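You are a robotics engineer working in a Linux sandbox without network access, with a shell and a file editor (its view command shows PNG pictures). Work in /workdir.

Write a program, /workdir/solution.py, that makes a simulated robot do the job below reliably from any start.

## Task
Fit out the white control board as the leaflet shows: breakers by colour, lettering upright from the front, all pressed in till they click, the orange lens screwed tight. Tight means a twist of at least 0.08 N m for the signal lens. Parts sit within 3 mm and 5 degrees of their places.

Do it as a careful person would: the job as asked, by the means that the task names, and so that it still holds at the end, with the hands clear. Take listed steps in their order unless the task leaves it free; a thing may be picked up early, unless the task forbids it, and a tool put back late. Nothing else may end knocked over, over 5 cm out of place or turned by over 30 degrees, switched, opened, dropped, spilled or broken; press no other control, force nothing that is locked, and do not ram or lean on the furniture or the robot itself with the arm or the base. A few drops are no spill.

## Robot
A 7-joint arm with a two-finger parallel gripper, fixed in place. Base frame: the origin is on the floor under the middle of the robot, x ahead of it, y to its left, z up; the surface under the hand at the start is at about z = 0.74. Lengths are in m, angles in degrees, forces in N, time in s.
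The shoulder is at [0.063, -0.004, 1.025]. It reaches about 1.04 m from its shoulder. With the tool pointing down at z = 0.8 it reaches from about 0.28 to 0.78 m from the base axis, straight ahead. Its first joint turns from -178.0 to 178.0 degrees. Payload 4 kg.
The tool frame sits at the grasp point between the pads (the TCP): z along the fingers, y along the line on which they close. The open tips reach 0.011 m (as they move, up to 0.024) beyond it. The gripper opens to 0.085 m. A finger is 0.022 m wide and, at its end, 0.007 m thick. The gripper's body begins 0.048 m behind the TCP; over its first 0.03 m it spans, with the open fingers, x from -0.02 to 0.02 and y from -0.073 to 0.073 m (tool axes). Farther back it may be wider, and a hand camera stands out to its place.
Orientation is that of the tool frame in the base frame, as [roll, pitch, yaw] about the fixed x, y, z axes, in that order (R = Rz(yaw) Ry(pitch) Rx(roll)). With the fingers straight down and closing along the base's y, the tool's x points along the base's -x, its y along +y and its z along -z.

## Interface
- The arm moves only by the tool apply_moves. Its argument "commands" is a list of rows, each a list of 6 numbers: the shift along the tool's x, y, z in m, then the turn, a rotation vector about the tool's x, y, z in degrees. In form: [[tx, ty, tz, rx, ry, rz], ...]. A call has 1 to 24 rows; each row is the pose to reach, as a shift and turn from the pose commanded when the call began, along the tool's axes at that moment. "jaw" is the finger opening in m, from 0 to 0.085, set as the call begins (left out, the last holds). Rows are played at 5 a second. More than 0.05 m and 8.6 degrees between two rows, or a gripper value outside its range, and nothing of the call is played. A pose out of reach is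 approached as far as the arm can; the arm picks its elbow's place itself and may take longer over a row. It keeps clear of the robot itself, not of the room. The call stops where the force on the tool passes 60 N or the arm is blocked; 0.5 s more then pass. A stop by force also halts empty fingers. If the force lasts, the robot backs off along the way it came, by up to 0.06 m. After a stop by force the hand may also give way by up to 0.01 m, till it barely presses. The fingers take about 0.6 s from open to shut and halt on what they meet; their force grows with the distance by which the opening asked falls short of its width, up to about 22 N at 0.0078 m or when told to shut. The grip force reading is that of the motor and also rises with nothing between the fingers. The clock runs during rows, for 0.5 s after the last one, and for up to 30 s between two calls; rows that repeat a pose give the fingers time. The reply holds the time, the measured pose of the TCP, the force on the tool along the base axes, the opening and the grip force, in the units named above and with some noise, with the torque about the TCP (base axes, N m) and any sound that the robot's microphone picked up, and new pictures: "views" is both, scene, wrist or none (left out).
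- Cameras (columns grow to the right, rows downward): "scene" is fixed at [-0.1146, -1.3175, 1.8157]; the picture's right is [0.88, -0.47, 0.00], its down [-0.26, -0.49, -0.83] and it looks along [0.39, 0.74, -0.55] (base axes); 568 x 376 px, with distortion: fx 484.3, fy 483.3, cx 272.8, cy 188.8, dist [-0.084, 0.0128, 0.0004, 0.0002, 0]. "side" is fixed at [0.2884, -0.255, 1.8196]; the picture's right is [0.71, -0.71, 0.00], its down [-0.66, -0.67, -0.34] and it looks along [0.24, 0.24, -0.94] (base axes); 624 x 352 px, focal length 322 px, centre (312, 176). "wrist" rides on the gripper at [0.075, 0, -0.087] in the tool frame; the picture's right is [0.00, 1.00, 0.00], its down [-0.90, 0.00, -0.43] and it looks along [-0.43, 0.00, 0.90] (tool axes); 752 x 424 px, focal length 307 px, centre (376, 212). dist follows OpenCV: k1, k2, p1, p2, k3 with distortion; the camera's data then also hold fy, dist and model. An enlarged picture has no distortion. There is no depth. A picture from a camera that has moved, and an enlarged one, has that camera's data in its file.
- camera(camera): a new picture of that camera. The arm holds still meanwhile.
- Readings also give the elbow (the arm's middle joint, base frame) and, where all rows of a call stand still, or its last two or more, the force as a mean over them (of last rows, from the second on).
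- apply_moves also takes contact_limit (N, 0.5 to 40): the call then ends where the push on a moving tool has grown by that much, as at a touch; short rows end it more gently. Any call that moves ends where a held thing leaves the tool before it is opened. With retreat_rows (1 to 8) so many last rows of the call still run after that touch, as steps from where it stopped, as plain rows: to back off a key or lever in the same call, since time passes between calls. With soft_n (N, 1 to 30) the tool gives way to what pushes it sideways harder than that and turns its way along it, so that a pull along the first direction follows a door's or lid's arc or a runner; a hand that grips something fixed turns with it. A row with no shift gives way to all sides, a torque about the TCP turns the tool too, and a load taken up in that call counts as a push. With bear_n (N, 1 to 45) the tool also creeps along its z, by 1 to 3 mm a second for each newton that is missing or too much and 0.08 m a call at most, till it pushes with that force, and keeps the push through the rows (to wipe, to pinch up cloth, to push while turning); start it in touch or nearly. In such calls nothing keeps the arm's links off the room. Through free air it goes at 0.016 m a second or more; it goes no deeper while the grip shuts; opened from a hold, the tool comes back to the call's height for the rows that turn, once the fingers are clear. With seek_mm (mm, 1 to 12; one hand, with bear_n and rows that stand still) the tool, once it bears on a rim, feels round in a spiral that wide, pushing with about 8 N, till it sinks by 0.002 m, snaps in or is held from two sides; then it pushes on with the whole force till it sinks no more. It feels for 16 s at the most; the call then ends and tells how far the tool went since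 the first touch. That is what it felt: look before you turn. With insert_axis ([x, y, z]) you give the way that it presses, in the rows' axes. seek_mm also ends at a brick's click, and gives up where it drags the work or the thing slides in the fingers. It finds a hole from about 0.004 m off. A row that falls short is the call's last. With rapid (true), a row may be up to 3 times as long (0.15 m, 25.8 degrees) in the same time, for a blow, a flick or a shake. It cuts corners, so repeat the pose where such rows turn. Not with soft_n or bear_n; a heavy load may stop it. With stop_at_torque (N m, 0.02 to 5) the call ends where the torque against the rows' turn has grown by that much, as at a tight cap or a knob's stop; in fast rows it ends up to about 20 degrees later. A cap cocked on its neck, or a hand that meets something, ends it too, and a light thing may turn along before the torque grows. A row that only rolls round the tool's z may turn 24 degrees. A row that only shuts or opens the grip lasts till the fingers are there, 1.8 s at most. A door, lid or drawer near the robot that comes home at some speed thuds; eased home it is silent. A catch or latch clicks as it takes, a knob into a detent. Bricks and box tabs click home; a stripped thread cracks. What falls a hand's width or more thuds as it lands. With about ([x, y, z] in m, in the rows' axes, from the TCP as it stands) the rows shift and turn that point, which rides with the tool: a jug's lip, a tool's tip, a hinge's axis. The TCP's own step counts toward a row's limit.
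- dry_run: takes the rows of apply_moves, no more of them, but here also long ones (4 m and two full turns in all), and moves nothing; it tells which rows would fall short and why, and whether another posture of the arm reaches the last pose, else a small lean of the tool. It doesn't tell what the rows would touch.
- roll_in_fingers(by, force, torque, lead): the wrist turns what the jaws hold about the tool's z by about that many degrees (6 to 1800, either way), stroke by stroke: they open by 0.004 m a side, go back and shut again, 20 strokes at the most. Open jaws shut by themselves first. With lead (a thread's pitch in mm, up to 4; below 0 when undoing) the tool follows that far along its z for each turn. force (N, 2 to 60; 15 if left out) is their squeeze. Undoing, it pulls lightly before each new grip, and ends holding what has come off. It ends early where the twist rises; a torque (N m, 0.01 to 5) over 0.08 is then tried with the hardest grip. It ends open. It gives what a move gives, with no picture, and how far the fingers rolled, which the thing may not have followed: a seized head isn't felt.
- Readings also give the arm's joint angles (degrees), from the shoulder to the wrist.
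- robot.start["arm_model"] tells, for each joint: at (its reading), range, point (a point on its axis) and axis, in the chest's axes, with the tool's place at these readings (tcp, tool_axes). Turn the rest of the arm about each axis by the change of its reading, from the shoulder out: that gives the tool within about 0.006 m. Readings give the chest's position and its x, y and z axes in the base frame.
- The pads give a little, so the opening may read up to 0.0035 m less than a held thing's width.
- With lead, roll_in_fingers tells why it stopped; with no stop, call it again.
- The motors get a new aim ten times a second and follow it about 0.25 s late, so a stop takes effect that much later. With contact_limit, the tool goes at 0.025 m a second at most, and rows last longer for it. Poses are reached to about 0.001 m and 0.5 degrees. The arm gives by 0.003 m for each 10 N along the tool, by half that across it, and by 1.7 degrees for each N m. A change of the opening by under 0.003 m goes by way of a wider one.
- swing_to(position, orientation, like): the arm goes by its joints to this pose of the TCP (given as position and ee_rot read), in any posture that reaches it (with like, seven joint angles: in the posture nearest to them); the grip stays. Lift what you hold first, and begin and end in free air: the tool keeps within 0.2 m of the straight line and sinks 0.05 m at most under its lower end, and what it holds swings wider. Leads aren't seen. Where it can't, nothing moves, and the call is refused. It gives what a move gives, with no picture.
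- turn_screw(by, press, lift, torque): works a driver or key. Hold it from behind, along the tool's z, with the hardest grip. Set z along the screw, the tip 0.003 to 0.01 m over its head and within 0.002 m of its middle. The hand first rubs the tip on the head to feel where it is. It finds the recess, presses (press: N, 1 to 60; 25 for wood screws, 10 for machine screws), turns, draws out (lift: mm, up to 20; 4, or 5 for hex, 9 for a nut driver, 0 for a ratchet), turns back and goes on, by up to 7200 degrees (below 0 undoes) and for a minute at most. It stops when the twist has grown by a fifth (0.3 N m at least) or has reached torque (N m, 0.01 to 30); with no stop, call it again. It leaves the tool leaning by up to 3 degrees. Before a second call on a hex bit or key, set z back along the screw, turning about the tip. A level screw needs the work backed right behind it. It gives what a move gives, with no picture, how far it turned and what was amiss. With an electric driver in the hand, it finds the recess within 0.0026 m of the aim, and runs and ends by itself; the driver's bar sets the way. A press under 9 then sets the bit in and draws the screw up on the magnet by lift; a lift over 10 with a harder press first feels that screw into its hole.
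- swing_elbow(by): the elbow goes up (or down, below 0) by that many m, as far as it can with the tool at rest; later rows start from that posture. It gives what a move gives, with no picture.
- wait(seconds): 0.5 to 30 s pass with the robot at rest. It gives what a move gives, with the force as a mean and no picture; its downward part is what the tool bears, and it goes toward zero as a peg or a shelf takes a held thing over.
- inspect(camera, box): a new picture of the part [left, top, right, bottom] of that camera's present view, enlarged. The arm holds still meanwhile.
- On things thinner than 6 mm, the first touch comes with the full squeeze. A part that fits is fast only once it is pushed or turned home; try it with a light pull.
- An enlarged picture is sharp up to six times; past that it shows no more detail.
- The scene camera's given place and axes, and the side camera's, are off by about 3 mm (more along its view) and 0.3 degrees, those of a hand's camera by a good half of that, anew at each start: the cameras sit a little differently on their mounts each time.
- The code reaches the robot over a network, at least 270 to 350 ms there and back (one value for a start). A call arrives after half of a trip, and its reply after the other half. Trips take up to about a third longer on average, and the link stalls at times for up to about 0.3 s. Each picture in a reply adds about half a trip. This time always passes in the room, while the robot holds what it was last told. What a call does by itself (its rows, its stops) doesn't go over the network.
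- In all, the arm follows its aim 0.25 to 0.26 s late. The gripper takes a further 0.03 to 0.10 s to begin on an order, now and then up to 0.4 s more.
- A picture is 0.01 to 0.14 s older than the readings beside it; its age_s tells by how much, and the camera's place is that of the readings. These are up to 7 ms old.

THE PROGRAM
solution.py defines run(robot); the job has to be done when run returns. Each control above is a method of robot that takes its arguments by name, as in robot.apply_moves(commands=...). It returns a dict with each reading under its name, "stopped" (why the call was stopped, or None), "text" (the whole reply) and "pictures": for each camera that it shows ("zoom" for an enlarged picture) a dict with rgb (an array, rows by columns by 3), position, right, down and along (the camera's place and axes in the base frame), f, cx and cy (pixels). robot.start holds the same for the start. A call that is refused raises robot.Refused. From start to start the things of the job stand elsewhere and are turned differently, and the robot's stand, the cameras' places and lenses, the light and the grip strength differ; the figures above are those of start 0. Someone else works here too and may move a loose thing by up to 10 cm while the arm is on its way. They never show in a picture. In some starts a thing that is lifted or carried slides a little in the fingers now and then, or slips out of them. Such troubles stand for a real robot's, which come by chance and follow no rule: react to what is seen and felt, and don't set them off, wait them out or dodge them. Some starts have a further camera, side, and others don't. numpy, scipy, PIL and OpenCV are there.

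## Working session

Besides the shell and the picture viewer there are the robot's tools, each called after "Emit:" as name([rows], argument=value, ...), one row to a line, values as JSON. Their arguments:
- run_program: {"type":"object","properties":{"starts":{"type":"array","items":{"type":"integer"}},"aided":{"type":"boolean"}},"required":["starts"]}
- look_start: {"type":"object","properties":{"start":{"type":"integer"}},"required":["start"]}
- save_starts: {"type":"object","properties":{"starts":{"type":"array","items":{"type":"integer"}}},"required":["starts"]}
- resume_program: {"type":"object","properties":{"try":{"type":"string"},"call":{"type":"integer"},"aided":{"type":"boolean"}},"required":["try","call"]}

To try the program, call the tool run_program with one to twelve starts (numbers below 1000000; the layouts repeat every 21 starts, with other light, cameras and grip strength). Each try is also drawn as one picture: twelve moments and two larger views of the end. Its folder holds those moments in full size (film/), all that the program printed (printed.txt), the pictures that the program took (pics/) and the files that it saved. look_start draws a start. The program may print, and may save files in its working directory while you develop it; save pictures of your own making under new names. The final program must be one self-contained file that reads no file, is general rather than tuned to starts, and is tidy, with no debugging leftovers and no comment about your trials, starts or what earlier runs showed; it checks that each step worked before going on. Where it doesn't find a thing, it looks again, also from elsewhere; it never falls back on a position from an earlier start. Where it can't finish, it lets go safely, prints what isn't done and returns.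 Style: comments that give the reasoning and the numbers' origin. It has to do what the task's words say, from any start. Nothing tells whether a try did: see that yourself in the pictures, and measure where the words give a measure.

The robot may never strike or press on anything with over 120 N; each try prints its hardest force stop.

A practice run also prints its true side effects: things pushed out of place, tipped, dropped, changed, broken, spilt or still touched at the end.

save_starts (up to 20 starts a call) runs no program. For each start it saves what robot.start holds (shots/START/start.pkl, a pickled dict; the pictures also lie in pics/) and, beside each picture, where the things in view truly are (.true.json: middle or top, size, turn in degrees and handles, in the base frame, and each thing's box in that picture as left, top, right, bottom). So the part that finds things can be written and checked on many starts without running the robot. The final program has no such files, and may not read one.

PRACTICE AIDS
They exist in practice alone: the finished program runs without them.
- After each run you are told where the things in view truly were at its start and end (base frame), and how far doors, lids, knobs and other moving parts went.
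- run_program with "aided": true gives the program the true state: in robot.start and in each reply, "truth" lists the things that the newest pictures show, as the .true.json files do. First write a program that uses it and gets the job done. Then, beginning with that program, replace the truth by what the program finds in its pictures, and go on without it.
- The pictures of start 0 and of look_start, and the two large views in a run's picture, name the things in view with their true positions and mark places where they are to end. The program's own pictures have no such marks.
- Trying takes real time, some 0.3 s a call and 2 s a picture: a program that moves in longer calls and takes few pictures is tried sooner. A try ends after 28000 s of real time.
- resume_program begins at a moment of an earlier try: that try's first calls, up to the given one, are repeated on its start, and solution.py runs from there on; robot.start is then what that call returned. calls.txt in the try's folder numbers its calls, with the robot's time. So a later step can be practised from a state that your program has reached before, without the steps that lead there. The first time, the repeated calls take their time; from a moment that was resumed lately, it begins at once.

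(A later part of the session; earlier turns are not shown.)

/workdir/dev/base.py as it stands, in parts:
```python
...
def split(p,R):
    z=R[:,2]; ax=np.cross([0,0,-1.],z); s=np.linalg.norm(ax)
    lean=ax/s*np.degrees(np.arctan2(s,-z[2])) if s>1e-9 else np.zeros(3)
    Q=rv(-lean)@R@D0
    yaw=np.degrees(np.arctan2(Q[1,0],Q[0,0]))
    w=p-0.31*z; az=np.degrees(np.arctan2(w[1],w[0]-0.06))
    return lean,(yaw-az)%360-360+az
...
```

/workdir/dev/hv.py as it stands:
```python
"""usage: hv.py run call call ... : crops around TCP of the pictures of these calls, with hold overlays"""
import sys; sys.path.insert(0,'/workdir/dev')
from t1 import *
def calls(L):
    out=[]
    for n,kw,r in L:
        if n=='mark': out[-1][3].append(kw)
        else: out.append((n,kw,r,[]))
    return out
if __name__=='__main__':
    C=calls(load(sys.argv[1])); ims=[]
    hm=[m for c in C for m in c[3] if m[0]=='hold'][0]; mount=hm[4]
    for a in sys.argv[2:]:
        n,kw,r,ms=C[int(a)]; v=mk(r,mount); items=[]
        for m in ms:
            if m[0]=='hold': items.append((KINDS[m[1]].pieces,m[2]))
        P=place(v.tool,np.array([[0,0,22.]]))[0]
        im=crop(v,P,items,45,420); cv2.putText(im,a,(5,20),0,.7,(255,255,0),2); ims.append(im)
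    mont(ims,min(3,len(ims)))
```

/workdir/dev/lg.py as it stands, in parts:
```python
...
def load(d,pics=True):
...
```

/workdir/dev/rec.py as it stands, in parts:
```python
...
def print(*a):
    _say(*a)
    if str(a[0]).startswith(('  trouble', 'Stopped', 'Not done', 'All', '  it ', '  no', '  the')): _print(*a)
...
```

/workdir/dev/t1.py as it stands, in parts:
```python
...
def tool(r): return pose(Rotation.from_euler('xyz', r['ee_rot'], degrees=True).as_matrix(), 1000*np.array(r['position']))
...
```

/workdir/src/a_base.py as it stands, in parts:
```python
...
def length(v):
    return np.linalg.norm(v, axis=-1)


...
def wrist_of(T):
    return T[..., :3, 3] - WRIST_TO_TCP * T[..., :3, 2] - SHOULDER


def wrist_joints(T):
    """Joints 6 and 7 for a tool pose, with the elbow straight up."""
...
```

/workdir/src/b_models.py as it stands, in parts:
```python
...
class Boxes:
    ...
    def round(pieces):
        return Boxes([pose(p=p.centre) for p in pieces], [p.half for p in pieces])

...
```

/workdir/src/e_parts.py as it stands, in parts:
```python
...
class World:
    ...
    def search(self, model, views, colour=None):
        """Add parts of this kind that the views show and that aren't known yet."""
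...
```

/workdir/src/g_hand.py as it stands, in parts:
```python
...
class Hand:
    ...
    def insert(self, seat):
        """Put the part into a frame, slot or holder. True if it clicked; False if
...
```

```bash
cd /workdir; grep -v found runs/014_start45/dev.txt | head -24 | cut -c1-220; grep -B3 -m2 trouble runs/014_start46/dev.txt | cut -c1-220; python - <<'E'
import sys; sys.path.insert(0,'/workdir/dev')
from hv import *
for s in ('45','46'):
    C=calls(load(s,False)); k=0; seen=set()
    for i,(n,kw,r,ms) in enumerate(C):
        key=[x for x in r if 'out of reach' in x]
        if key:
            T=tool(r); tag=tuple(np.round(T[:3,3]/20))
            if tag in seen: continue
            seen.add(tag)
            print(s,i,n,len(kw.get('commands',[])),key[0],r[key[0]],T[:3,3].round(0),'wrist %.0f'%length(wrist_of(T)),np.round(wrist_joints(T)),r['joint angles'])
E
```

```text
[9 49]     refit orange breaker True [  0.6  -3.2   1.3 -14.9  -4.2  -2. ] 3 [2.89, 0.79, 0.94, 0.0] at [-67.6 318.6  16.1] tilt 14
[9 49]     refit green breaker True [  0.7   1.1  -4.6 174.9 -19.6  20. ] 1 [2.69, 0.73, 0.92, 0.0] at [-73.6 298.    3.8] tilt 125
[9 49]     refit yellow breaker True [-0.1 -0.2  0.   0.1  0.1  0.4] 3 [3.05, 0.76, 0.97, 0.45] at [-67.6 355.1  15.3] tilt 0
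[9 49] yellow breaker for the bench at (-170, 300), on the way
[13 58]     picked cost 5.5 w 10/24 lean 45 open 10.1 miss [-0.8  0.4 -0.3  0.   0.2  0.1] F [ 0.1 -0.3 -0. ] j [  76.   63.   15.   71.   47.   41. -106.]
[15 68]     hold kept 0.40 [-0.2 -0.  -0.2 -0.  -0.4 -0. ] slid 0.50 [ 0.3  0.  -1.1  0.2 -0.5 -0. ] used exp open 10.1 TRUE [-0.8  0.4 -0.8] tilt 90/90
[18 72]     at [ 0.3  0.1 -0.3] tilt 0.1 F [ 0.5  0.2 -0.8] M [0.0, 0.03, -0.02] [] stopped in row 5: the force on the tool  lean 45
[21 77]   trouble: no grip reaches it
[25 84]     refit regulator True [-0.1 -0.1 -0.1 -0.   0.   0. ] 3 [4.45, 0.94, 0.94, 0.25] at [-151.1 -225.8   -9.3] tilt 0
[25 84] regulator for the frame at (126, 32)
[29 92]     picked cost 1.9 w 32/46 lean 0 open 31.9 miss [-0.4 -1.1 -0.2  0.2 -0.   0. ] F [0.4 0.3 0.9] j [ 12.  36.  20. 121. 154. -27. 106.]
[30 96]   trouble: out of reach, approached as far as the arm can
[31 98]   trouble: out of reach, approached as far as the arm can
[34 102]   no look from there: out of reach, approached as far as the arm can
[35 103]   no look from there: out of reach, approached as far as the arm can
[37 109]   no look from there: out of reach, approached as far as the arm can
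[38 110]   no look from there: out of reach, approached as far as the arm can
[39 112]     refit green breaker True [ -1.1   0.8   2.5 179.6  -0.7  -5.6] 2 [3.16, 0.7, 0.86, 0.0] at [-74.7 298.8   6.2] tilt 55
[41 116]     refit regulator True [ 0.2  0.   0.1 -0.1 -0.1 -0.1] 3 [4.1, 0.87, 0.93, 0.0] at [  7.8 -95.   15.2] tilt 13
[41 116] regulator for the frame at (126, 32)
[43 119]   trouble: the fingers met something 60 mm short of the grip
[47 126]   trouble: out of reach, approached as far as the arm can
[51 131]   trouble: out of reach, approached as far as the arm can
[55 137]     refit regulator True [-0.   0.1  0.2  0.  -0.2 -0. ] 3 [4.22, 0.88, 0.94, 0.0] at [  7.8 -94.9  15.4] tilt 14
[178 413]     picked cost 12.7 w 30/36 lean 53 open 30.2 miss [ 0.4  0.2  0.4  0.3  0.1 -0.3] F [ 0.2 -0.1 -0. ] j [ -44.   60.  -32.  133. -122.   29.   28.]
[179 418]     hold kept 0.76 [ 0.1 -0.2  0.  -0.1 -0.7 -0.1] slid 0.62 [ 0.5 -0.2  0.2 -0.2  1.7 -0.1] used exp open 30.2 TRUE [-0.2  0.4 -0.1] tilt 0/0
[184 426]     at [-0.  -0.2  0.2] tilt 0.1 F [ 0.1 -1.3  1.1] M [-0.11, -0.07, -0.02] ['snap'] stopped in row 8: the force on the tool  lean 38
[188 438]   trouble: out of reach, approached as far as the arm can
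[192 442]   trouble: out of reach, approached as far as the arm can
45 21 swing_elbow 0 out of reach, approached as far as the arm can row 1 [402. 495. 815.] wrist 384 [27. -5.] [42.5, 44.2, -14.1, 118.6, 175.8, 26.7, 15.7]
45 24 swing_elbow 0 out of reach, approached as far as the arm can row 1 [401. 496. 876.] wrist 391 [ 18. -11.] [38.2, 36.4, -20.5, 117.2, 163.4, 17.5, 27.9]
45 30 apply_moves 24 out of reach, approached as far as the arm can row 17 (row 17: joint 5, 7 at its end (1 is at the shoulder); short by 0.007 m and 4.0 degrees) [585. 129. 837.] wrist 554 [54. -8.] [17.8, 43.0, 7.0, 83.4, 174.1, -54.0, 176.3]
45 34 apply_moves 5 out of reach, approached as far as the arm can row 1 (row 1: joint 5, 7 at its end (1 is at the shoulder); short by 0.018 m and 5.0 degrees) [581. 124. 904.] wrist 558 [59. -9.] [18.1, 36.2, 7.8, 82.5, 174.9, -59.6, 175.8]
45 37 apply_moves 19 out of reach, approached as far as the arm can row 10 (row 10: joint 5, 7 at its end (1 is at the shoulder); short by 0.018 m and 9.0 degrees) [559. 361. 982.] wrist 627 [69. -8.] [40.3, 38.3, 8.2, 64.0, 175.3, -69.2, 175.3]
45 40 swing_elbow 0 out of reach, approached as far as the arm can row 1 [513. 209. 989.] wrist 517 [ 57. -31.] [44.7, 22.1, 23.6, 92.3, 175.3, -56.6, 159.0]
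45 42 apply_moves 2 out of reach, approached as far as the arm can row 2 (row 2: joint 5, 7 at its end (1 is at the shoulder); short by 0.011 m and 1.0 degrees) [567. 118. 856.] wrist 469 [ 32. -15.] [22.9, 32.8, 11.5, 102.5, 174.3, -32.2, 176.0]
45 46 swing_elbow 0 out of reach, approached as far as the arm can row 1 [562. 116. 941.] wrist 494 [ 45. -13.] [24.4, 24.9, 13.3, 97.2, 176.4, -45.2, 174.3]
45 47 apply_moves 4 out of reach, approached as far as the arm can row 2 (row 2: joint 5, 7 at its end (1 is at the shoulder); short by 0.028 m and 1.0 degrees) [560. 117. 913.] wrist 482 [ 41. -14.] [24.3, 26.9, 12.9, 99.9, 175.9, -40.6, 174.3]
45 50 swing_elbow 0 out of reach, approached as far as the arm can row 1 [561. 119. 975.] wrist 510 [ 51. -13.] [27.2, 22.8, 16.6, 93.8, 175.6, -51.0, 174.8]
45 51 apply_moves 4 out of reach, approached as far as the arm can row 2 (row 2: joint 5, 7 at its end (1 is at the shoulder); short by 0.012 m and 1.0 degrees) [561. 116. 897.] wrist 478 [ 38. -14.] [23.8, 28.5, 12.7, 100.7, 175.3, -38.5, 175.4]
45 54 swing_elbow 0 out of reach, approached as far as the arm can row 1 [562. 118. 956.] wrist 503 [ 48. -13.] [25.0, 24.0, 13.9, 95.4, 176.5, -48.2, 174.5]
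45 56 apply_moves 3 out of reach, approached as far as the arm can row 1 (row 1: joint 5, 7 at its end (1 is at the shoulder); short by 0.008 m and 1.0 degrees) [564. 115. 880.] wrist 474 [ 36. -14.] [23.3, 30.2, 12.4, 101.4, 174.7, -36.0, 176.0]
45 94 apply_moves 24 out of reach, approached as far as the arm can row 20 (row 20: joint 5, 7 at its end (1 is at the shoulder); short by 0.007 m and 7.0 degrees) [730.  36. 868.] wrist 681 [76. -8.] [6.5, 58.0, 8.0, 45.0, 174.8, -76.0, 175.6]
45 98 apply_moves 5 out of reach, approached as far as the arm can row 1 (row 1: joint 5, 7 at its end (1 is at the shoulder); short by 0.011 m and 4.0 degrees) [721.  36. 929.] wrist 678 [78. -8.] [7.1, 52.1, 9.1, 46.4, 174.4, -78.4, 175.9]
45 101 apply_moves 21 out of reach, approached as far as the arm can row 10 (row 10: joint 5, 7 at its end (1 is at the shoulder); short by 0.006 m and 3.0 degrees) [631. 312. 981.] wrist 666 [77. -8.] [32.2, 45.2, 7.6, 50.8, 175.4, -76.9, 175.2]
45 104 swing_elbow 0 out of reach, approached as far as the arm can row 1 [512. 214. 989.] wrist 518 [ 57. -31.] [45.1, 22.1, 23.3, 92.2, 175.2, -56.5, 158.6]
45 105 apply_moves 10 out of reach, approached as far as the arm can row 5 (row 5: joint 5, 7 at its end (1 is at the shoulder); short by 0.033 m and 2.0 degrees) [631.  94. 928.] wrist 580 [60. -1.] [2.2, 37.5, -5.4, 76.4, 174.9, -59.7, 175.9]
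45 108 swing_elbow 0 out of reach, approached as far as the arm can row 1 [631.  94. 988.] wrist 605 [69. -3.] [2.5, 34.7, -4.9, 69.8, 174.8, -69.0, 175.1]
45 109 apply_moves 6 out of reach, approached as far as the arm can row 1 (row 1: joint 5, 7 at its end (1 is at the shoulder); short by 0.024 m and 1.0 degrees) [644.  82. 976.] wrist 613 [70. -2.] [0.2, 37.4, -6.6, 67.6, 175.4, -69.4, 175.3]
45 112 swing_elbow 0 out of reach, approached as far as the arm can row 1 [ 643.   82. 1035.] wrist 639 [79. -3.] [0.6, 35.6, -6.0, 59.7, 175.2, -78.9, 174.4]
45 113 apply_moves 7 out of reach, approached as far as the arm can row 1 (row 1: joint 5, 7 at its end (1 is at the shoulder); short by 0.011 m and 1.0 degrees) [ 658.   70. 1013.] wrist 643 [78. -1.] [-1.7, 38.8, -7.1, 58.3, 174.8, -78.0, 175.7]
45 116 swing_elbow 0 out of reach, approached as far as the arm can row 1 [ 659.   69. 1072.] wrist 674 [89. -3.] [-1.0, 38.6, -6.3, 47.6, 174.4, -88.8, 174.6]
45 117 apply_moves 7 out of reach, approached as far as the arm can row 1 (row 1: joint 5, 7 at its end (1 is at the shoulder); short by 0.012 m and 1.0 degrees) [ 670.   59. 1043.] wrist 673 [87. -2.] [-3.3, 41.6, -8.6, 47.7, 175.0, -86.9, 175.5]
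45 120 swing_elbow 0 out of reach, approached as far as the arm can row 1 [ 670.   60. 1103.] wrist 703 [99. -4.] [-0.7, 42.8, -3.0, 33.9, 171.2, -99.4, 175.3]
45 121 apply_moves 8 out of reach, approached as far as the arm can row 2 (row 2: joint 5, 7 at its end (1 is at the shoulder); short by 0.031 m and 1.0 degrees) [ 684.   46. 1059.] wrist 696 [94. -2.] [-4.6, 45.4, -9.2, 37.7, 174.7, -94.1, 175.6]
45 124 swing_elbow 0 out of reach, approached as far as the arm can row 1 [ 672.   47. 1117.] wrist 716 [105.  -4.] [-2.5, 45.4, -3.3, 26.2, 170.1, -105.4, 175.2]
45 125 apply_moves 8 out of reach, approached as far as the arm can row 2 (row 2: joint 5, 7 at its end (1 is at the shoulder); short by 0.045 m and 1.0 degrees) [ 684.   37. 1076.] wrist 707 [100.  -2.] [-5.5, 46.7, -10.3, 31.9, 175.3, -99.1, 175.6]
45 128 swing_elbow 0 out of reach, approached as far as the arm can row 1 [ 657.   39. 1136.] wrist 717 [108.  -4.] [-3.7, 43.9, -3.9, 25.8, 169.7, -108.0, 175.3]
45 129 apply_moves 8 out of reach, approached as far as the arm can row 2 (row 2: joint 5, 7 at its end (1 is at the shoulder); short by 0.047 m and 1.0 degrees) [ 669.   32. 1093.] wrist 705 [101.  -1.] [-6.9, 44.8, -12.1, 32.9, 175.7, -100.7, 175.3]
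45 132 swing_elbow 0 out of reach, approached as far as the arm can row 1 [ 644.   34. 1154.] wrist 719 [111.  -4.] [-4.4, 43.0, -3.9, 24.1, 169.1, -111.2, 175.2]
45 133 apply_moves 11 out of reach, approached as far as the arm can row 4 (row 4: joint 5, 7 at its end (1 is at the shoulder); short by 0.033 m and 1.0 degrees) [ 660.   27. 1104.] wrist 705 [103.  -1.] [-8.0, 43.9, -13.1, 33.0, 175.7, -102.1, 175.3]
45 136 swing_elbow 0 out of reach, approached as far as the arm can row 1 [ 633.   30. 1165.] wrist 718 [112.  -4.] [-5.4, 41.6, -5.0, 24.9, 169.2, -112.1, 175.1]
45 140 swing_elbow 0 out of reach, approached as far as the arm can row 1 [ 629.   26. 1162.] wrist 716 [112.  -3.] [-6.5, 41.1, -6.1, 26.4, 169.3, -111.8, 175.3]
45 141 apply_moves 10 out of reach, approached as far as the arm can row 1 (row 1: joint 5, 7 at its end (1 is at the shoulder); short by 0.012 m and 1.0 degrees) [ 637.   10. 1136.] wrist 709 [108.  -1.] [-9.4, 41.9, -12.8, 30.4, 175.5, -107.7, 175.3]
45 144 swing_elbow 0 out of reach, approached as far as the arm can row 1 [ 597.   15. 1195.] wrist 714 [115.  -4.] [-9.0, 37.5, -12.2, 27.2, 174.0, -115.0, 173.6]
45 145 apply_moves 10 out of reach, approached as far as the arm can row 1 (row 1: joint 5, 7 at its end (1 is at the shoulder); short by 0.013 m and 1.0 degrees) [ 606.    1. 1167.] wrist 704 [110.  -1.] [-10.1, 36.9, -11.3, 33.6, 174.7, -109.4, 175.8]
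45 147 apply_moves 2 out of reach, approached as far as the arm can row 2 (row 2: joint 5, 6, 7 at its end (1 is at the shoulder); short by 0.011 m and 0.0 degrees) [ 576.    4. 1219.] wrist 715 [118.  -3.] [-9.5, 34.9, -10.7, 26.7, 173.7, -118.0, 174.3]
45 149 apply_moves 11 out of reach, approached as far as the arm can row 1 (row 1: joint 5, 7 at its end (1 is at the shoulder); short by 0.012 m and 1.0 degrees) [ 585.   -7. 1192.] wrist 704 [113.  -1.] [-10.6, 34.1, -10.0, 33.4, 174.1, -112.2, 176.1]
45 151 apply_moves 2 out of reach, approached as far as the arm can row 2 (row 2: joint 5, 6, 7 at its end (1 is at the shoulder); short by 0.02 m and 0.0 degrees) [ 553.   -2. 1232.] wrist 709 [118.  -3.] [-11.5, 31.3, -13.4, 30.7, 175.4, -117.6, 173.9]
45 153 apply_moves 11 out of reach, approached as far as the arm can row 1 (row 1: joint 5, 7 at its end (1 is at the shoulder); short by 0.022 m and 1.0 degrees) [ 562.  -11. 1212.] wrist 702 [115.  -2.] [-12.3, 31.4, -12.9, 34.6, 175.7, -114.0, 175.1]
45 155 apply_moves 2 out of reach, approached as far as the arm can row 2 (row 2: joint 5, 6, 7 at its end (1 is at the shoulder); short by 0.038 m and 0.0 degrees) [ 539.   -8. 1241.] wrist 704 [118.  -2.] [-12.6, 28.7, -12.8, 33.2, 174.8, -117.3, 174.5]
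45 157 apply_moves 11 out of reach, approached as far as the arm can row 1 (row 1: joint 5, 7 at its end (1 is at the shoulder); short by 0.025 m and 1.0 degrees) [ 548.  -14. 1221.] wrist 698 [114.  -1.] [-13.0, 29.0, -12.2, 36.7, 175.2, -113.9, 175.3]
45 159 apply_moves 2 out of reach, approached as far as the arm can row 2 (row 2: joint 5, 6, 7 at its end (1 is at the shoulder); short by 0.038 m and 0.0 degrees) [ 528.  -13. 1248.] wrist 702 [118.  -2.] [-12.9, 27.1, -12.0, 34.2, 174.7, -117.8, 174.8]
45 161 apply_moves 12 out of reach, approached as far as the arm can row 1 (row 1: joint 5, 7 at its end (1 is at the shoulder); short by 0.022 m and 1.0 degrees) [ 535.  -18. 1231.] wrist 695 [115.  -1.] [-13.7, 26.8, -11.7, 38.3, 174.6, -114.2, 175.6]
45 163 apply_moves 2 out of reach, approached as far as the arm can row 1 (row 1: joint 5, 6, 7 at its end (1 is at the shoulder); short by 0.011 m and 0.0 degrees) [ 521.  -18. 1251.] wrist 700 [118.  -2.] [-13.5, 25.9, -11.4, 35.7, 174.5, -117.3, 175.2]
45 176 swing_elbow 0 out of reach, approached as far as the arm can row 1 [ 509.  -25. 1258.] wrist 697 [118.  -2.] [-13.9, 23.9, -9.9, 37.3, 173.9, -117.5, 175.3]
45 181 apply_moves 17 out of reach, approached as far as the arm can row 1 (row 1: joint 5, 7 at its end (1 is at the shoulder); short by 0.011 m and 2.0 degrees) [ 514.    2. 1239.] wrist 683 [112.  -1.] [-13.1, 22.5, -13.8, 43.6, 175.5, -112.0, 175.2]
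45 183 apply_moves 2 out of reach, approached as far as the arm can row 2 (row 2: joint 5, 6, 7 at its end (1 is at the shoulder); short by 0.032 m and 0.0 degrees) [ 501.    3. 1269.] wrist 696 [118.  -2.] [-12.4, 22.4, -13.5, 37.8, 175.2, -117.3, 174.3]
45 185 apply_moves 17 out of reach, approached as far as the arm can row 2 (row 2: joint 5, 7 at its end (1 is at the shoulder); short by 0.042 m and 6.0 degrees) [ 509.   39. 1242.] wrist 679 [111.  -1.] [-9.5, 21.1, -14.7, 45.3, 175.2, -110.4, 175.4]
45 187 apply_moves 2 out of reach, approached as far as the arm can row 2 (row 2: joint 5, 6, 7 at its end (1 is at the shoulder); short by 0.028 m and 0.0 degrees) [ 501.   40. 1274.] wrist 697 [118.  -2.] [-8.2, 22.4, -14.3, 36.7, 175.2, -117.4, 174.1]
45 189 apply_moves 16 out of reach, approached as far as the arm can row 2 (row 2: joint 5, 7 at its end (1 is at the shoulder); short by 0.045 m and 6.0 degrees) [ 506.   77. 1247.] wrist 680 [111.  -1.] [-5.3, 20.9, -15.6, 44.9, 175.2, -110.1, 175.4]
45 191 apply_moves 2 out of reach, approached as far as the arm can row 2 (row 2: joint 5, 6, 7 at its end (1 is at the shoulder); short by 0.026 m and 0.0 degrees) [ 496.   76. 1281.] wrist 699 [118.  -2.] [-4.1, 22.1, -15.1, 36.0, 175.1, -117.4, 174.0]
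45 193 apply_moves 16 out of reach, approached as far as the arm can row 1 (row 1: joint 5, 7 at its end (1 is at the shoulder); short by 0.008 m and 1.0 degrees) [ 502.  103. 1257.] wrist 683 [111.  -1.] [-2.1, 20.8, -15.9, 43.2, 175.3, -110.9, 175.1]
45 195 apply_moves 2 out of reach, approached as far as the arm can row 2 (row 2: joint 5, 6, 7 at its end (1 is at the shoulder); short by 0.031 m and 0.0 degrees) [ 488.  101. 1288.] wrist 700 [118.  -2.] [-1.0, 21.5, -15.6, 35.6, 175.2, -117.7, 174.1]
< truncated lines 86-105 >
...row 3: joint 5, 7 at its end (1 is at the shoulder); short by 0.022 m and 1.0 degrees) [ 534.  142. 1119.] wrist 611 [85. -7.] [20.4, 20.1, 7.7, 68.7, 175.5, -84.9, 175.5]
45 244 swing_elbow 0 out of reach, approached as far as the arm can row 1 [ 535.  141. 1180.] wrist 652 [96. -8.] [20.1, 21.2, 8.0, 56.0, 175.2, -96.4, 174.7]
45 245 apply_moves 9 out of reach, approached as far as the arm can row 3 (row 3: joint 5, 7 at its end (1 is at the shoulder); short by 0.012 m and 1.0 degrees) [ 550.  133. 1063.] wrist 586 [76. -8.] [21.8, 22.5, 10.6, 75.7, 175.4, -75.8, 175.3]
45 248 swing_elbow 0 out of reach, approached as far as the arm can row 1 [ 551.  134. 1122.] wrist 623 [86. -9.] [21.5, 22.3, 10.7, 65.2, 175.4, -86.5, 174.8]
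45 250 apply_moves 3 out of reach, approached as far as the arm can row 1 (row 1: joint 5, 7 at its end (1 is at the shoulder); short by 0.014 m and 1.0 degrees) [576. 119. 885.] wrist 522 [ 49. -11.] [20.5, 34.3, 10.0, 90.9, 175.1, -48.8, 175.8]
45 254 swing_elbow 0 out of reach, approached as far as the arm can row 1 [571. 119. 969.] wrist 551 [ 61. -11.] [22.6, 28.4, 13.0, 84.3, 175.1, -61.6, 175.6]
45 255 apply_moves 4 out of reach, approached as far as the arm can row 2 (row 2: joint 5, 7 at its end (1 is at the shoulder); short by 0.033 m and 1.0 degrees) [574. 117. 918.] wrist 533 [ 54. -11.] [22.3, 31.8, 12.6, 88.6, 174.6, -54.1, 176.1]
45 258 swing_elbow 0 out of reach, approached as far as the arm can row 1 [574. 118. 976.] wrist 558 [ 63. -11.] [22.6, 28.5, 13.1, 82.6, 175.6, -63.3, 175.4]
45 268 swing_elbow 0 out of reach, approached as far as the arm can row 1 [ 572.  121. 1026.] wrist 581 [ 71. -10.] [22.8, 26.2, 13.0, 76.9, 176.3, -71.2, 174.6]
45 272 swing_elbow 0 out of reach, approached as far as the arm can row 1 [ 572.  122. 1086.] wrist 615 [ 82. -10.] [24.0, 25.2, 15.5, 67.6, 175.5, -81.6, 175.2]
45 276 swing_elbow 0 out of reach, approached as far as the arm can row 1 [ 571.  125. 1144.] wrist 652 [ 93. -10.] [23.5, 25.6, 15.6, 56.2, 175.4, -92.6, 174.8]
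45 277 apply_moves 13 out of reach, approached as far as the arm can row 1 (row 1: joint 5, 7 at its end (1 is at the shoulder); short by 0.026 m and 7.0 degrees) [ 569.  128. 1141.] wrist 649 [92. -9.] [23.6, 25.4, 15.3, 57.0, 175.2, -92.1, 175.4]
45 280 swing_elbow 0 out of reach, approached as far as the arm can row 1 [ 568.  126. 1199.] wrist 688 [104.  -9.] [22.0, 27.8, 15.6, 42.2, 174.2, -104.5, 175.6]
45 284 swing_elbow 0 out of reach, approached as far as the arm can row 1 [ 550.  125. 1254.] wrist 716 [117.  -8.] [19.3, 29.9, 12.0, 26.9, 175.1, -117.5, 174.8]
45 285 apply_moves 13 out of reach, approached as far as the arm can row 1 (row 1: joint 5, 6, 7 at its end (1 is at the shoulder); short by 0.032 m and 7.0 degrees) [ 548.  128. 1249.] wrist 711 [115.  -8.] [19.9, 29.0, 11.9, 29.8, 175.4, -115.5, 175.3]
45 287 apply_moves 2 out of reach, approached as far as the arm can row 1 (row 1: joint 5, 6, 7 at its end (1 is at the shoulder); short by 0.012 m and 0.0 degrees) [ 523.  121. 1269.] wrist 709 [117.  -8.] [20.2, 25.7, 12.1, 31.0, 175.5, -117.5, 175.4]
45 291 apply_moves 2 out of reach, approached as far as the arm can row 1 (row 1: joint 5, 6, 7 at its end (1 is at the shoulder); short by 0.024 m and 1.0 degrees) [ 505.  118. 1280.] wrist 705 [118.  -8.] [20.7, 22.9, 12.2, 33.3, 175.7, -117.6, 175.2]
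45 299 apply_moves 2 out of reach, approached as far as the arm can row 1 (row 1: joint 5, 6, 7 at its end (1 is at the shoulder); short by 0.031 m and 0.0 degrees) [ 486.  118. 1289.] wrist 700 [117.  -8.] [21.9, 20.0, 12.1, 36.1, 176.0, -117.4, 174.9]
45 305 apply_moves 11 out of reach, approached as far as the arm can row 2 (row 2: joint 5, 7 at its end (1 is at the shoulder); short by 0.035 m and 1.0 degrees) [ 490.  120. 1237.] wrist 661 [105.  -9.] [26.3, 16.0, 16.8, 52.8, 175.3, -104.8, 175.4]
45 309 apply_moves 11 out of reach, approached as far as the arm can row 3 (row 3: joint 5, 7 at its end (1 is at the shoulder); short by 0.012 m and 1.0 degrees) [ 516.  120. 1164.] wrist 624 [91. -9.] [25.9, 17.2, 16.2, 65.0, 175.7, -91.6, 175.2]
45 312 swing_elbow 0 out of reach, approached as far as the arm can row 1 [ 516.  120. 1226.] wrist 668 [104.  -9.] [24.5, 19.5, 16.4, 50.1, 174.7, -104.2, 175.4]
45 313 apply_moves 10 out of reach, approached as far as the arm can row 5 (row 5: joint 5, 7 at its end (1 is at the shoulder); short by 0.033 m and 1.0 degrees) [ 547.  120. 1045.] wrist 570 [ 72. -10.] [24.6, 22.2, 15.2, 79.6, 175.0, -72.4, 175.6]
45 316 swing_elbow 0 out of reach, approached as far as the arm can row 1 [ 547.  120. 1105.] wrist 606 [ 83. -10.] [24.3, 21.3, 15.3, 70.1, 175.4, -82.7, 175.2]
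45 360 swing_elbow 0 out of reach, approached as far as the arm can row 1 [610. 247. 858.] wrist 620 [ 65. -24.] [30.4, 49.3, 13.1, 66.2, 169.2, -65.7, 162.8]
45 361 apply_moves 9 out of reach, approached as far as the arm can row 5 (row 5: joint 5, 7 at its end (1 is at the shoulder); short by 0.012 m and 1.0 degrees) [541.  64. 875.] wrist 510 [53. -9.] [12.4, 33.8, 7.4, 93.5, 174.8, -52.9, 175.7]
45 364 swing_elbow 0 out of reach, approached as far as the arm can row 1 [541.  66. 934.] wrist 532 [62. -9.] [12.9, 29.5, 7.8, 88.5, 175.8, -62.3, 174.8]
45 368 swing_elbow 0 out of reach, approached as far as the arm can row 1 [541.  64. 992.] wrist 559 [72. -9.] [14.6, 26.5, 10.5, 82.4, 175.7, -71.7, 175.0]
45 369 apply_moves 6 out of reach, approached as far as the arm can row 1 (row 1: joint 5, 7 at its end (1 is at the shoulder); short by 0.025 m and 1.0 degrees) [538.  58. 983.] wrist 552 [70. -9.] [14.1, 26.5, 10.6, 84.1, 175.6, -70.0, 175.3]
45 372 swing_elbow 0 out of reach, approached as far as the arm can row 1 [ 538.   59. 1042.] wrist 583 [80. -9.] [14.2, 24.3, 10.8, 76.3, 176.1, -79.9, 174.7]
45 376 swing_elbow 0 out of reach, approached as far as the arm can row 1 [ 537.   53. 1092.] wrist 611 [88. -9.] [13.4, 23.2, 11.1, 68.7, 176.2, -88.6, 174.8]
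45 377 apply_moves 7 out of reach, approached as far as the arm can row 1 (row 1: joint 5, 7 at its end (1 is at the shoulder); short by 0.035 m and 1.0 degrees) [ 537.   51. 1082.] wrist 605 [87. -9.] [13.3, 23.2, 11.2, 70.5, 176.2, -86.7, 174.6]
45 380 swing_elbow 0 out of reach, approached as far as the arm can row 1 [ 535.   52. 1142.] wrist 641 [97. -9.] [12.9, 23.3, 11.3, 59.6, 176.1, -97.6, 174.3]
45 381 apply_moves 8 out of reach, approached as far as the arm can row 1 (row 1: joint 5, 7 at its end (1 is at the shoulder); short by 0.021 m and 1.0 degrees) [ 533.   46. 1119.] wrist 624 [93. -8.] [12.3, 22.6, 11.3, 64.8, 175.9, -93.0, 175.2]
45 384 swing_elbow 0 out of reach, approached as far as the arm can row 1 [ 532.   47. 1180.] wrist 664 [105.  -8.] [11.7, 23.8, 11.5, 51.8, 175.4, -104.8, 175.0]
45 385 apply_moves 9 out of reach, approached as far as the arm can row 1 (row 1: joint 5, 7 at its end (1 is at the shoulder); short by 0.012 m and 1.0 degrees) [ 531.   42. 1147.] wrist 640 [98. -8.] [11.8, 22.4, 11.5, 59.9, 175.7, -98.0, 175.1]
45 388 swing_elbow 0 out of reach, approached as far as the arm can row 1 [ 529.   42. 1208.] wrist 681 [111.  -8.] [10.7, 24.8, 11.8, 44.8, 174.9, -110.8, 175.1]
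45 389 apply_moves 10 out of reach, approached as far as the arm can row 1 (row 1: joint 5, 7 at its end (1 is at the shoulder); short by 0.011 m and 1.0 degrees) [ 528.   38. 1178.] wrist 658 [104.  -8.] [10.8, 22.8, 11.7, 53.6, 175.1, -103.9, 175.6]
45 392 swing_elbow 0 out of reach, approached as far as the arm can row 1 [ 528.   38. 1236.] wrist 701 [117.  -8.] [7.9, 26.8, 9.0, 35.8, 175.2, -117.6, 174.7]
45 397 apply_moves 10 out of reach, approached as far as the arm can row 1 (row 1: joint 5, 7 at its end (1 is at the shoulder); short by 0.022 m and 1.0 degrees) [ 522.   30. 1215.] wrist 680 [111.  -7.] [8.1, 23.6, 9.5, 45.2, 175.7, -111.4, 175.3]
45 399 apply_moves 2 out of reach, approached as far as the arm can row 2 (row 2: joint 5, 6, 7 at its end (1 is at the shoulder); short by 0.031 m and 0.0 degrees) [ 514.   29. 1245.] wrist 697 [118.  -7.] [7.2, 24.5, 9.6, 37.7, 174.7, -117.7, 175.4]
45 401 apply_moves 10 out of reach, approached as far as the arm can row 1 (row 1: joint 5, 7 at its end (1 is at the shoulder); short by 0.023 m and 1.0 degrees) [ 514.   27. 1223.] wrist 680 [112.  -7.] [7.8, 22.5, 9.7, 45.4, 175.3, -112.0, 175.2]
45 403 apply_moves 2 out of reach, approached as far as the arm can row 1 (row 1: joint 5, 6, 7 at its end (1 is at the shoulder); short by 0.005 m and 0.0 degrees) [ 507.   27. 1249.] wrist 695 [117.  -7.] [7.3, 23.3, 9.9, 38.9, 174.8, -117.5, 175.3]
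45 405 apply_moves 10 out of reach, approached as far as the arm can row 1 (row 1: joint 5, 7 at its end (1 is at the shoulder); short by 0.024 m and 1.0 degrees) [ 508.   25. 1226.] wrist 678 [112.  -7.] [7.7, 21.5, 9.9, 46.3, 175.4, -111.9, 175.6]
45 407 apply_moves 2 out of reach, approached as far as the arm can row 1 (row 1: joint 5, 6, 7 at its end (1 is at the shoulder); short by 0.003 m and 0.0 degrees) [ 503.   25. 1251.] wrist 693 [117.  -7.] [7.3, 22.6, 10.1, 39.4, 174.9, -117.6, 175.4]
45 449 apply_moves 10 out of reach, approached as far as the arm can row 1 (row 1: joint 5, 7 at its end (1 is at the shoulder); short by 0.012 m and 1.0 degrees) [ 505.    8. 1219.] wrist 668 [109.  -6.] [2.3, 19.9, 5.3, 50.0, 175.6, -109.2, 175.3]
45 457 apply_moves 10 out of reach, approached as far as the arm can row 1 (row 1: joint 5, 7 at its end (1 is at the shoulder); short by 0.024 m and 1.0 degrees) [ 506.    6. 1230.] wrist 677 [112.  -6.] [2.2, 20.8, 5.8, 46.5, 175.3, -111.8, 175.5]
45 493 swing_elbow 0 out of reach, approached as far as the arm can row 1 [610. 223. 855.] wrist 610 [  63. -112.] [33.9, 49.3, 24.2, 69.3, 160.1, -65.4, 81.1]
45 508 swing_elbow 0 out of reach, approached as far as the arm can row 1 [549. 176. 852.] wrist 493 [ 64. -38.] [-13.4, 49.6, -8.1, 96.9, 123.4, -59.3, 139.1]
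45 522 swing_elbow 0 out of reach, approached as far as the arm can row 1 [494. 486. 837.] wrist 532 [  43. -120.] [78.8, 51.6, 22.2, 88.9, 48.6, 31.8, -107.6]
45 534 swing_elbow 0 out of reach, approached as far as the arm can row 1 [611. 198. 856.] wrist 603 [62. 70.] [9.0, 49.2, -21.4, 70.0, 17.7, 64.1, 58.3]
46 93 swing_elbow 0 out of reach, approached as far as the arm can row 1 [613.  32. 838.] wrist 567 [ 56. -93.] [15.3, 45.3, 21.8, 80.7, -18.2, 57.4, -79.5]
46 120 swing_elbow 0 out of reach, approached as far as the arm can row 1 [546.  36. 839.] wrist 506 [  49. -106.] [15.5, 38.0, 10.6, 94.6, 1.3, 48.8, -98.1]
46 187 swing_elbow 0 out of reach, approached as far as the arm can row 1 [ 550. -109.  855.] wrist 503 [  59. -129.] [1.7, 43.6, -11.7, 94.7, -128.4, -63.6, 46.2]
46 188 apply_moves 24 out of reach, approached as far as the arm can row 23 (row 23: joint 6, 7 at its end (1 is at the shoulder); short by 0.011 m and 7.0 degrees) [514. 160. 878.] wrist 512 [54. 53.] [-12.4, 87.4, -114.9, 91.7, -93.0, -117.3, 175.3]
46 190 apply_moves 2 out of reach, approached as far as the arm can row 2 (row 2: joint 6, 7 at its end (1 is at the shoulder); short by 0.02 m and 0.0 degrees) [511. 161. 918.] wrist 524 [60. 53.] [-12.2, 82.1, -115.0, 89.0, -97.5, -117.6, 175.6]
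46 194 apply_moves 2 out of reach, approached as far as the arm can row 1 (row 1: joint 6, 7 at its end (1 is at the shoulder); short by 0.011 m and 0.0 degrees) [509. 162. 936.] wrist 526 [62. 52.] [-12.2, 79.9, -115.7, 88.6, -99.0, -118.0, 175.2]
46 198 apply_moves 2 out of reach, approached as far as the arm can row 1 (row 1: joint 6, 7 at its end (1 is at the shoulder); short by 0.011 m and 0.0 degrees) [506. 164. 953.] wrist 531 [64. 52.] [-12.2, 77.1, -115.0, 87.4, -101.4, -117.5, 175.4]
46 210 apply_moves 2 out of reach, approached as far as the arm can row 1 (row 1: joint 6, 7 at its end (1 is at the shoulder); short by 0.019 m and 0.0 degrees) [499. 169. 971.] wrist 530 [65. 53.] [-11.9, 75.3, -116.2, 87.5, -102.8, -117.6, 175.1]
46 212 apply_moves 4 out of reach, approached as far as the arm can row 1 (row 1: joint 6, 7 at its end (1 is at the shoulder); short by 0.041 m and 6.0 degrees) [499. 170. 965.] wrist 528 [64. 53.] [-11.9, 75.8, -115.8, 88.0, -102.4, -117.2, 175.4]
46 214 apply_moves 2 out of reach, approached as far as the arm can row 1 (row 1: joint 6, 7 at its end (1 is at the shoulder); short by 0.021 m and 0.0 degrees) [498. 171. 975.] wrist 532 [66. 53.] [-11.7, 74.7, -116.1, 87.2, -103.2, -117.5, 175.6]
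46 254 swing_elbow 0 out of reach, approached as far as the arm can row 1 [ 610. -103.  855.] wrist 578 [ 59. -79.] [-16.5, 44.7, -10.8, 76.8, -171.2, -59.6, 94.4]
46 255 apply_moves 24 out of reach, approached as far as the arm can row 21 (row 21: joint 6, 7 at its end (1 is at the shoulder); short by 0.01 m and 5.0 degrees) [521. 238. 877.] wrist 542 [56. 49.] [-3.2, 88.9, -116.9, 84.9, -88.5, -116.6, 175.0]
46 257 apply_moves 2 out of reach, approached as far as the arm can row 2 (row 2: joint 6, 7 at its end (1 is at the shoulder); short by 0.011 m and 1.0 degrees) [519. 239. 926.] wrist 558 [64. 49.] [-2.7, 82.6, -117.0, 81.1, -93.6, -117.5, 175.5]
46 261 apply_moves 2 out of reach, approached as far as the arm can row 1 (row 1: joint 6, 7 at its end (1 is at the shoulder); short by 0.011 m and 0.0 degrees) [517. 239. 945.] wrist 563 [66. 49.] [-2.5, 80.5, -117.4, 79.8, -95.2, -118.1, 175.6]
46 265 apply_moves 2 out of reach, approached as far as the arm can row 1 (row 1: joint 6, 7 at its end (1 is at the shoulder); short by 0.01 m and 0.0 degrees) [512. 241. 960.] wrist 564 [68. 49.] [-2.5, 78.1, -116.6, 79.4, -97.2, -117.6, 175.5]
46 269 apply_moves 2 out of reach, approached as far as the arm can row 1 (row 1: joint 6, 7 at its end (1 is at the shoulder); short by 0.011 m and 0.0 degrees) [509. 243. 973.] wrist 567 [69. 48.] [-2.2, 76.5, -116.7, 78.8, -98.4, -117.7, 175.3]
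46 271 apply_moves 5 out of reach, approached as far as the arm can row 1 (row 1: joint 6, 7 at its end (1 is at the shoulder); short by 0.021 m and 3.0 degrees) [507. 245. 962.] wrist 562 [67. 49.] [-2.3, 77.4, -116.0, 80.0, -98.0, -116.9, 175.5]
46 279 apply_moves 5 out of reach, approached as far as the arm can row 1 (row 1: joint 6, 7 at its end (1 is at the shoulder); short by 0.023 m and 3.0 degrees) [502. 250. 969.] wrist 559 [67. 49.] [-1.7, 76.6, -116.2, 80.7, -98.5, -116.9, 175.5]
46 281 apply_moves 2 out of reach, approached as far as the arm can row 1 (row 1: joint 6, 7 at its end (1 is at the shoulder); short by 0.011 m and 0.0 degrees) [499. 250. 989.] wrist 564 [69. 49.] [-1.7, 74.4, -116.9, 79.5, -99.8, -117.5, 175.2]
46 289 apply_moves 2 out of reach, approached as far as the arm can row 1 (row 1: joint 6, 7 at its end (1 is at the shoulder); short by 0.011 m and 1.0 degrees) [494. 255. 994.] wrist 563 [69. 49.] [-1.0, 73.9, -117.0, 79.7, -100.0, -117.7, 175.4]
```

```bash
cd /workdir && grep -h "picked" runs/014_start4[346789]/dev.txt runs/014_start50/dev.txt | awk '{for(i=1;i<=NF;i++) if($i=="lean") l=$(i+1); if(l>28) print}' | sed 's/miss.*\] j/j/' | cut -c1-140; cat dev/t14.py; cat dev/both.sh
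```

```text
[108 294]     picked cost 9.5 w 70/84 lean 41 open 70.5 j [ 23.  74.  -2.  41.  38.  33. 128.]
[215 518]     picked cost 12.6 w 30/44 lean 38 open 29.9 j [-25.  65. -40.  78.  -2.  48.  98.]
[26 92]     picked cost 6.5 w 44/58 lean 36 open 43.9 j [-43.  80. -30.  28.  -6.  63.  65.]
[178 413]     picked cost 12.7 w 30/36 lean 53 open 30.2 j [ -44.   60.  -32.  133. -122.   29.   28.]
[180 420]     picked cost 13.2 w 30/44 lean 38 open 30.0 j [-17.  47.  -8. 111. -60.  37. -39.]
[250 577]     picked cost 10.5 w 30/44 lean 60 open 30.0 j [  -4.   87.   46.   34.   12.   80. -108.]
[155 369]     picked cost 9.6 w 34/48 lean 45 open 33.7 j [-51.  82. -34.  32.  -7.  42.  65.]
[210 500]     picked cost 12.0 w 30/44 lean 45 open 30.3 j [ 74.  75.  65.  90. -23.  45. -79.]
[241 571]     picked cost 5.1 w 30/44 lean 46 open 30.3 j [46. 68.  5. 60. 27. 88. 40.]
[261 630]     picked cost 11.4 w 30/44 lean 53 open 29.9 j [  59.   72.   38.   69.   14.   66. -118.]
[28 103]     picked cost 8.4 w 32/46 lean 29 open 32.0 j [-31.  75.  -5.  30.  36.  70. 100.]
[55 167]     picked cost 8.8 w 70/84 lean 53 open 69.9 j [-52.  87. -42.  29. -12.  53.  80.]
[131 391]     picked cost 5.5 w 32/46 lean 30 open 30.0 j [-12.  70.  40.  50.  -9.  57. 111.]
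[179 508]     picked cost 7.6 w 34/48 lean 37 open 34.3 j [-44.  76.  -7.  34. -18.  38.  41.]
[254 678]     picked cost 5.9 w 30/44 lean 31 open 30.5 j [-52.  75.  -3.  31. -18.  96. -40.]
[266 704]     picked cost 11.0 w 30/44 lean 60 open 29.7 j [-105.   80.  -51.   83.   -6.   51.  114.]
[278 736]     picked cost 12.6 w 30/44 lean 38 open 30.2 j [ 14.  54.  40. 108.  20.  16. -94.]
[147 359]     picked cost 8.4 w 70/84 lean 31 open 70.0 j [-52.  79. -12.  25.  -3.  48.  13.]
[256 590]     picked cost 10.6 w 30/44 lean 60 open 30.0 j [-101.   90.  -62.   54.    8.   72.  106.]
[283 651]     picked cost 11.0 w 30/44 lean 60 open 30.1 j [  68.   64.   16.   94.   46.   62. -149.]
from t1 import *
import os,pickle
def cached(s):
    f=f'/tmp/w{s}.pkl'
    if not os.path.exists(f):
        W,V,mount,tint,L=world_of(s); TR=layout(s%21)
        for m in KINDS: W.search(m,V)
        for t,v in closeviews(L,W,mount,tint):
            p=min(W.parts,key=lambda p:length(p.centre-np.array(t['centre'])*1e3)); r=W.fit(p.model,p.pose[None],[v]+p.views[:2],p)
            if r: p.pose=r[1].pose
        pickle.dump((W.board,W.leaflet.poses,W.leaflet.halves,[(KINDS.index(p.model),p.pose) for p in W.parts]),open(f,'wb'))
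    b,lp,lh,P=pickle.load(open(f,'rb')); W=World(b,Boxes(lp,lh)); W.parts=[Part(KINDS[k],T,[]) for k,T in P]
    return W
if __name__=='__main__':
  for s in map(int,sys.argv[1:]):
    W=cached(s); P=Planner(W); t0=time.time(); print(s,s%21,end=': ')
    for seat in SEATS:
        for k in range(4):
            t=time.time()
            try: m=P.next_move(seat)
            except Trouble as e: print('FAIL',seat,end=' | '); break
            site=P.arriving(m.seat,m.part,grips=Grips(m.grip,m.width,0)); site.check([0]); tw=site.costs[:,0].argmin()
            if m.cost>5 or m.seat is not seat: print('%s%s c%.1f w%.0f/%.0f lean %.0f>%.0f%s (%.1fs)'%(short(m.part.model.name),'' if m.seat is seat else '->'+m.seat.kind,m.cost,m.width,m.opening,angle_between(m.tool[:3,2],-EZ),angle_between(site.tools[tw,0][:3,2],-EZ),' g%.1f'%GRIPS[m.part.model].costs[np.abs(GRIPS[m.part.model].poses-m.grip).sum((1,2)).argmin()],time.time()-t),end=' | ')
            m.part.pose=W.board@m.seat.pose; m.part.stops+=1
            if m.seat is seat: m.part.seat=seat; break
    print('total %.1f'%(time.time()-t0))
(OMP_NUM_THREADS=1 python3 $1 21 22 23 24 25 26 27 28 29 > /tmp/a.txt 2>&1 &  OMP_NUM_THREADS=1 python3 $1 30 31 32 33 34 36 37 38 39 > /tmp/b.txt 2>&1; wait); cat /tmp/a.txt /tmp/b.txt
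```

```bash
cd /workdir && python - <<'E'
import re,glob
for f in sorted(glob.glob('runs/014_*/dev.txt')):
    name=''
    for l in open(f):
        if ' for the ' in l: name=l.split('] ')[1].strip()
        m=re.search(r'TRUE \[(.*?)\] tilt (\d+)/(\d+)',l)
        if m:
            v=[float(x) for x in m.group(1).split()]
            if max(abs(v[0]),abs(v[1]),abs(v[2]+.8))>1.7 or abs(int(m.group(2))-int(m.group(3)))>2: print(f[14:16],name[:22],l.strip().replace('    hold','')[:190])
E
```

```text
43 speed controller for t [109 298]  kept 0.19 [ 0.5  0.1  0.1  0.2 -0.3 -0.2] slid 0.50 [ 1.4  0.1  1.1 -0.5 -5.6  0.8] used exp open 70.0 TRUE [ 1.8 -0.1 -0.4] tilt 4/0
44 yellow breaker for the [244 549]  kept 0.19 [ 0.1  0.   0.1  0.  -0.1 -0. ] slid 0.41 [ -1.    0.1   9.5  -0.  -17.7  -0. ] used exp open 29.9 TRUE [-0.   0.   1.2] tilt 0/0
47 radio for the frame at [41 124]  kept 0.47 [ 0.  -0.2 -0.4  0.5 -1.2 -0. ] slid 0.63 [ 0.2 -0.3 -0.9  1.8 -1.9  0.1] used exp open 44.2 TRUE [ 0.6 -0.1 -0.9] tilt 4/0
47 speed controller for t [125 319]  kept 0.56 [ 0.4 -0.2  0.5 -0.1 -0.2  0.1] slid 0.56 [ 0.2 -0.2  0.9 -0.2 -0.3  0.1] used exp open 34.2 TRUE [0.8 0.2 0.9] tilt 1/0
47 green breaker for the  [210 489]  kept 0.00 [ 0.2 -0.   0.2 -0.  -0.2  0. ] slid 0.27 [ 1.1 -0.   1.3  0.   4.5 -0. ] used exp open 30.1 TRUE [0.  0.  2.6] tilt 0/0
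47 yellow breaker for the [267 616]  kept 0.04 [-0.  -0.1 -0.  -0.   0.1 -0. ] slid 0.09 [-0.1 -0.2  0.1  0.2  2.9 -0.2] used exp open 29.6 TRUE [ 1.8 -0.3 -2.9] tilt 4/0
47 yellow breaker for the [273 625]  kept 0.02 [-0.  -0.  -0.  -0.   0.2 -0. ] slid 0.16 [ -3.6   0.    8.3  -0.  -18.    0. ] used exp open 29.6 TRUE [ 1.7  0.1 -3.2] tilt 4/0
48 speed controller for t [142 345]  kept 0.32 [ 0.8  0.1  0.7 -0.3 -0.3  0.1] slid 0.68 [-0.8 -0.3  3.7 -0.1  0.6  0.1] used exp open 69.7 TRUE [-0.5  0.4  1.6] tilt 1/0
48 orange breaker for the [211 506]  kept 0.27 [ 0.4 -0.1  0.3  0.1  0.1 -0.1] slid 0.35 [-1.5 -0.3  5.9  0.1  0.2 -0.1] used exp open 30.3 TRUE [-0.2 -0.4  1.4] tilt 5/0
49 radio for the bench at [56 170]  kept 0.58 [ 0.2  0.   0.7  0.4 -0.8  0. ] slid 0.58 [ 0.   0.1  1.   0.6 -1.5  0.2] used exp open 69.9 TRUE [-0.  -0.2  0.2] tilt 3/0
49 orange breaker for the [256 684]  kept 0.46 [-0.6 -0.  -0.4 -0.1  0.6  0.3] slid 0.61 [ -3.3   0.2  -0.7  -0.4 -49.5   1.2] used exp open 30.5 TRUE [ 0.1 -0.4 -4.3] tilt 73/90
49 green breaker for the  [306 800]  kept 0.00 [ 0. -0.  0. -0.  0.  0.] slid 0.45 [  3.8   0.    0.4   0.4 -15.1  -0.7] used exp open 29.9 TRUE [ 1.9  0.4 -3.1] tilt 6/0
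49 green breaker for the  [310 808]  kept 0.00 [ 0.1 -0.   0.  -0.   0.1  0. ] slid 0.52 [  1.7   0.    3.5   0.3 -13.6  -0.6] used exp open 29.9 TRUE [ 1.7  0.  -3.3] tilt 6/0
```

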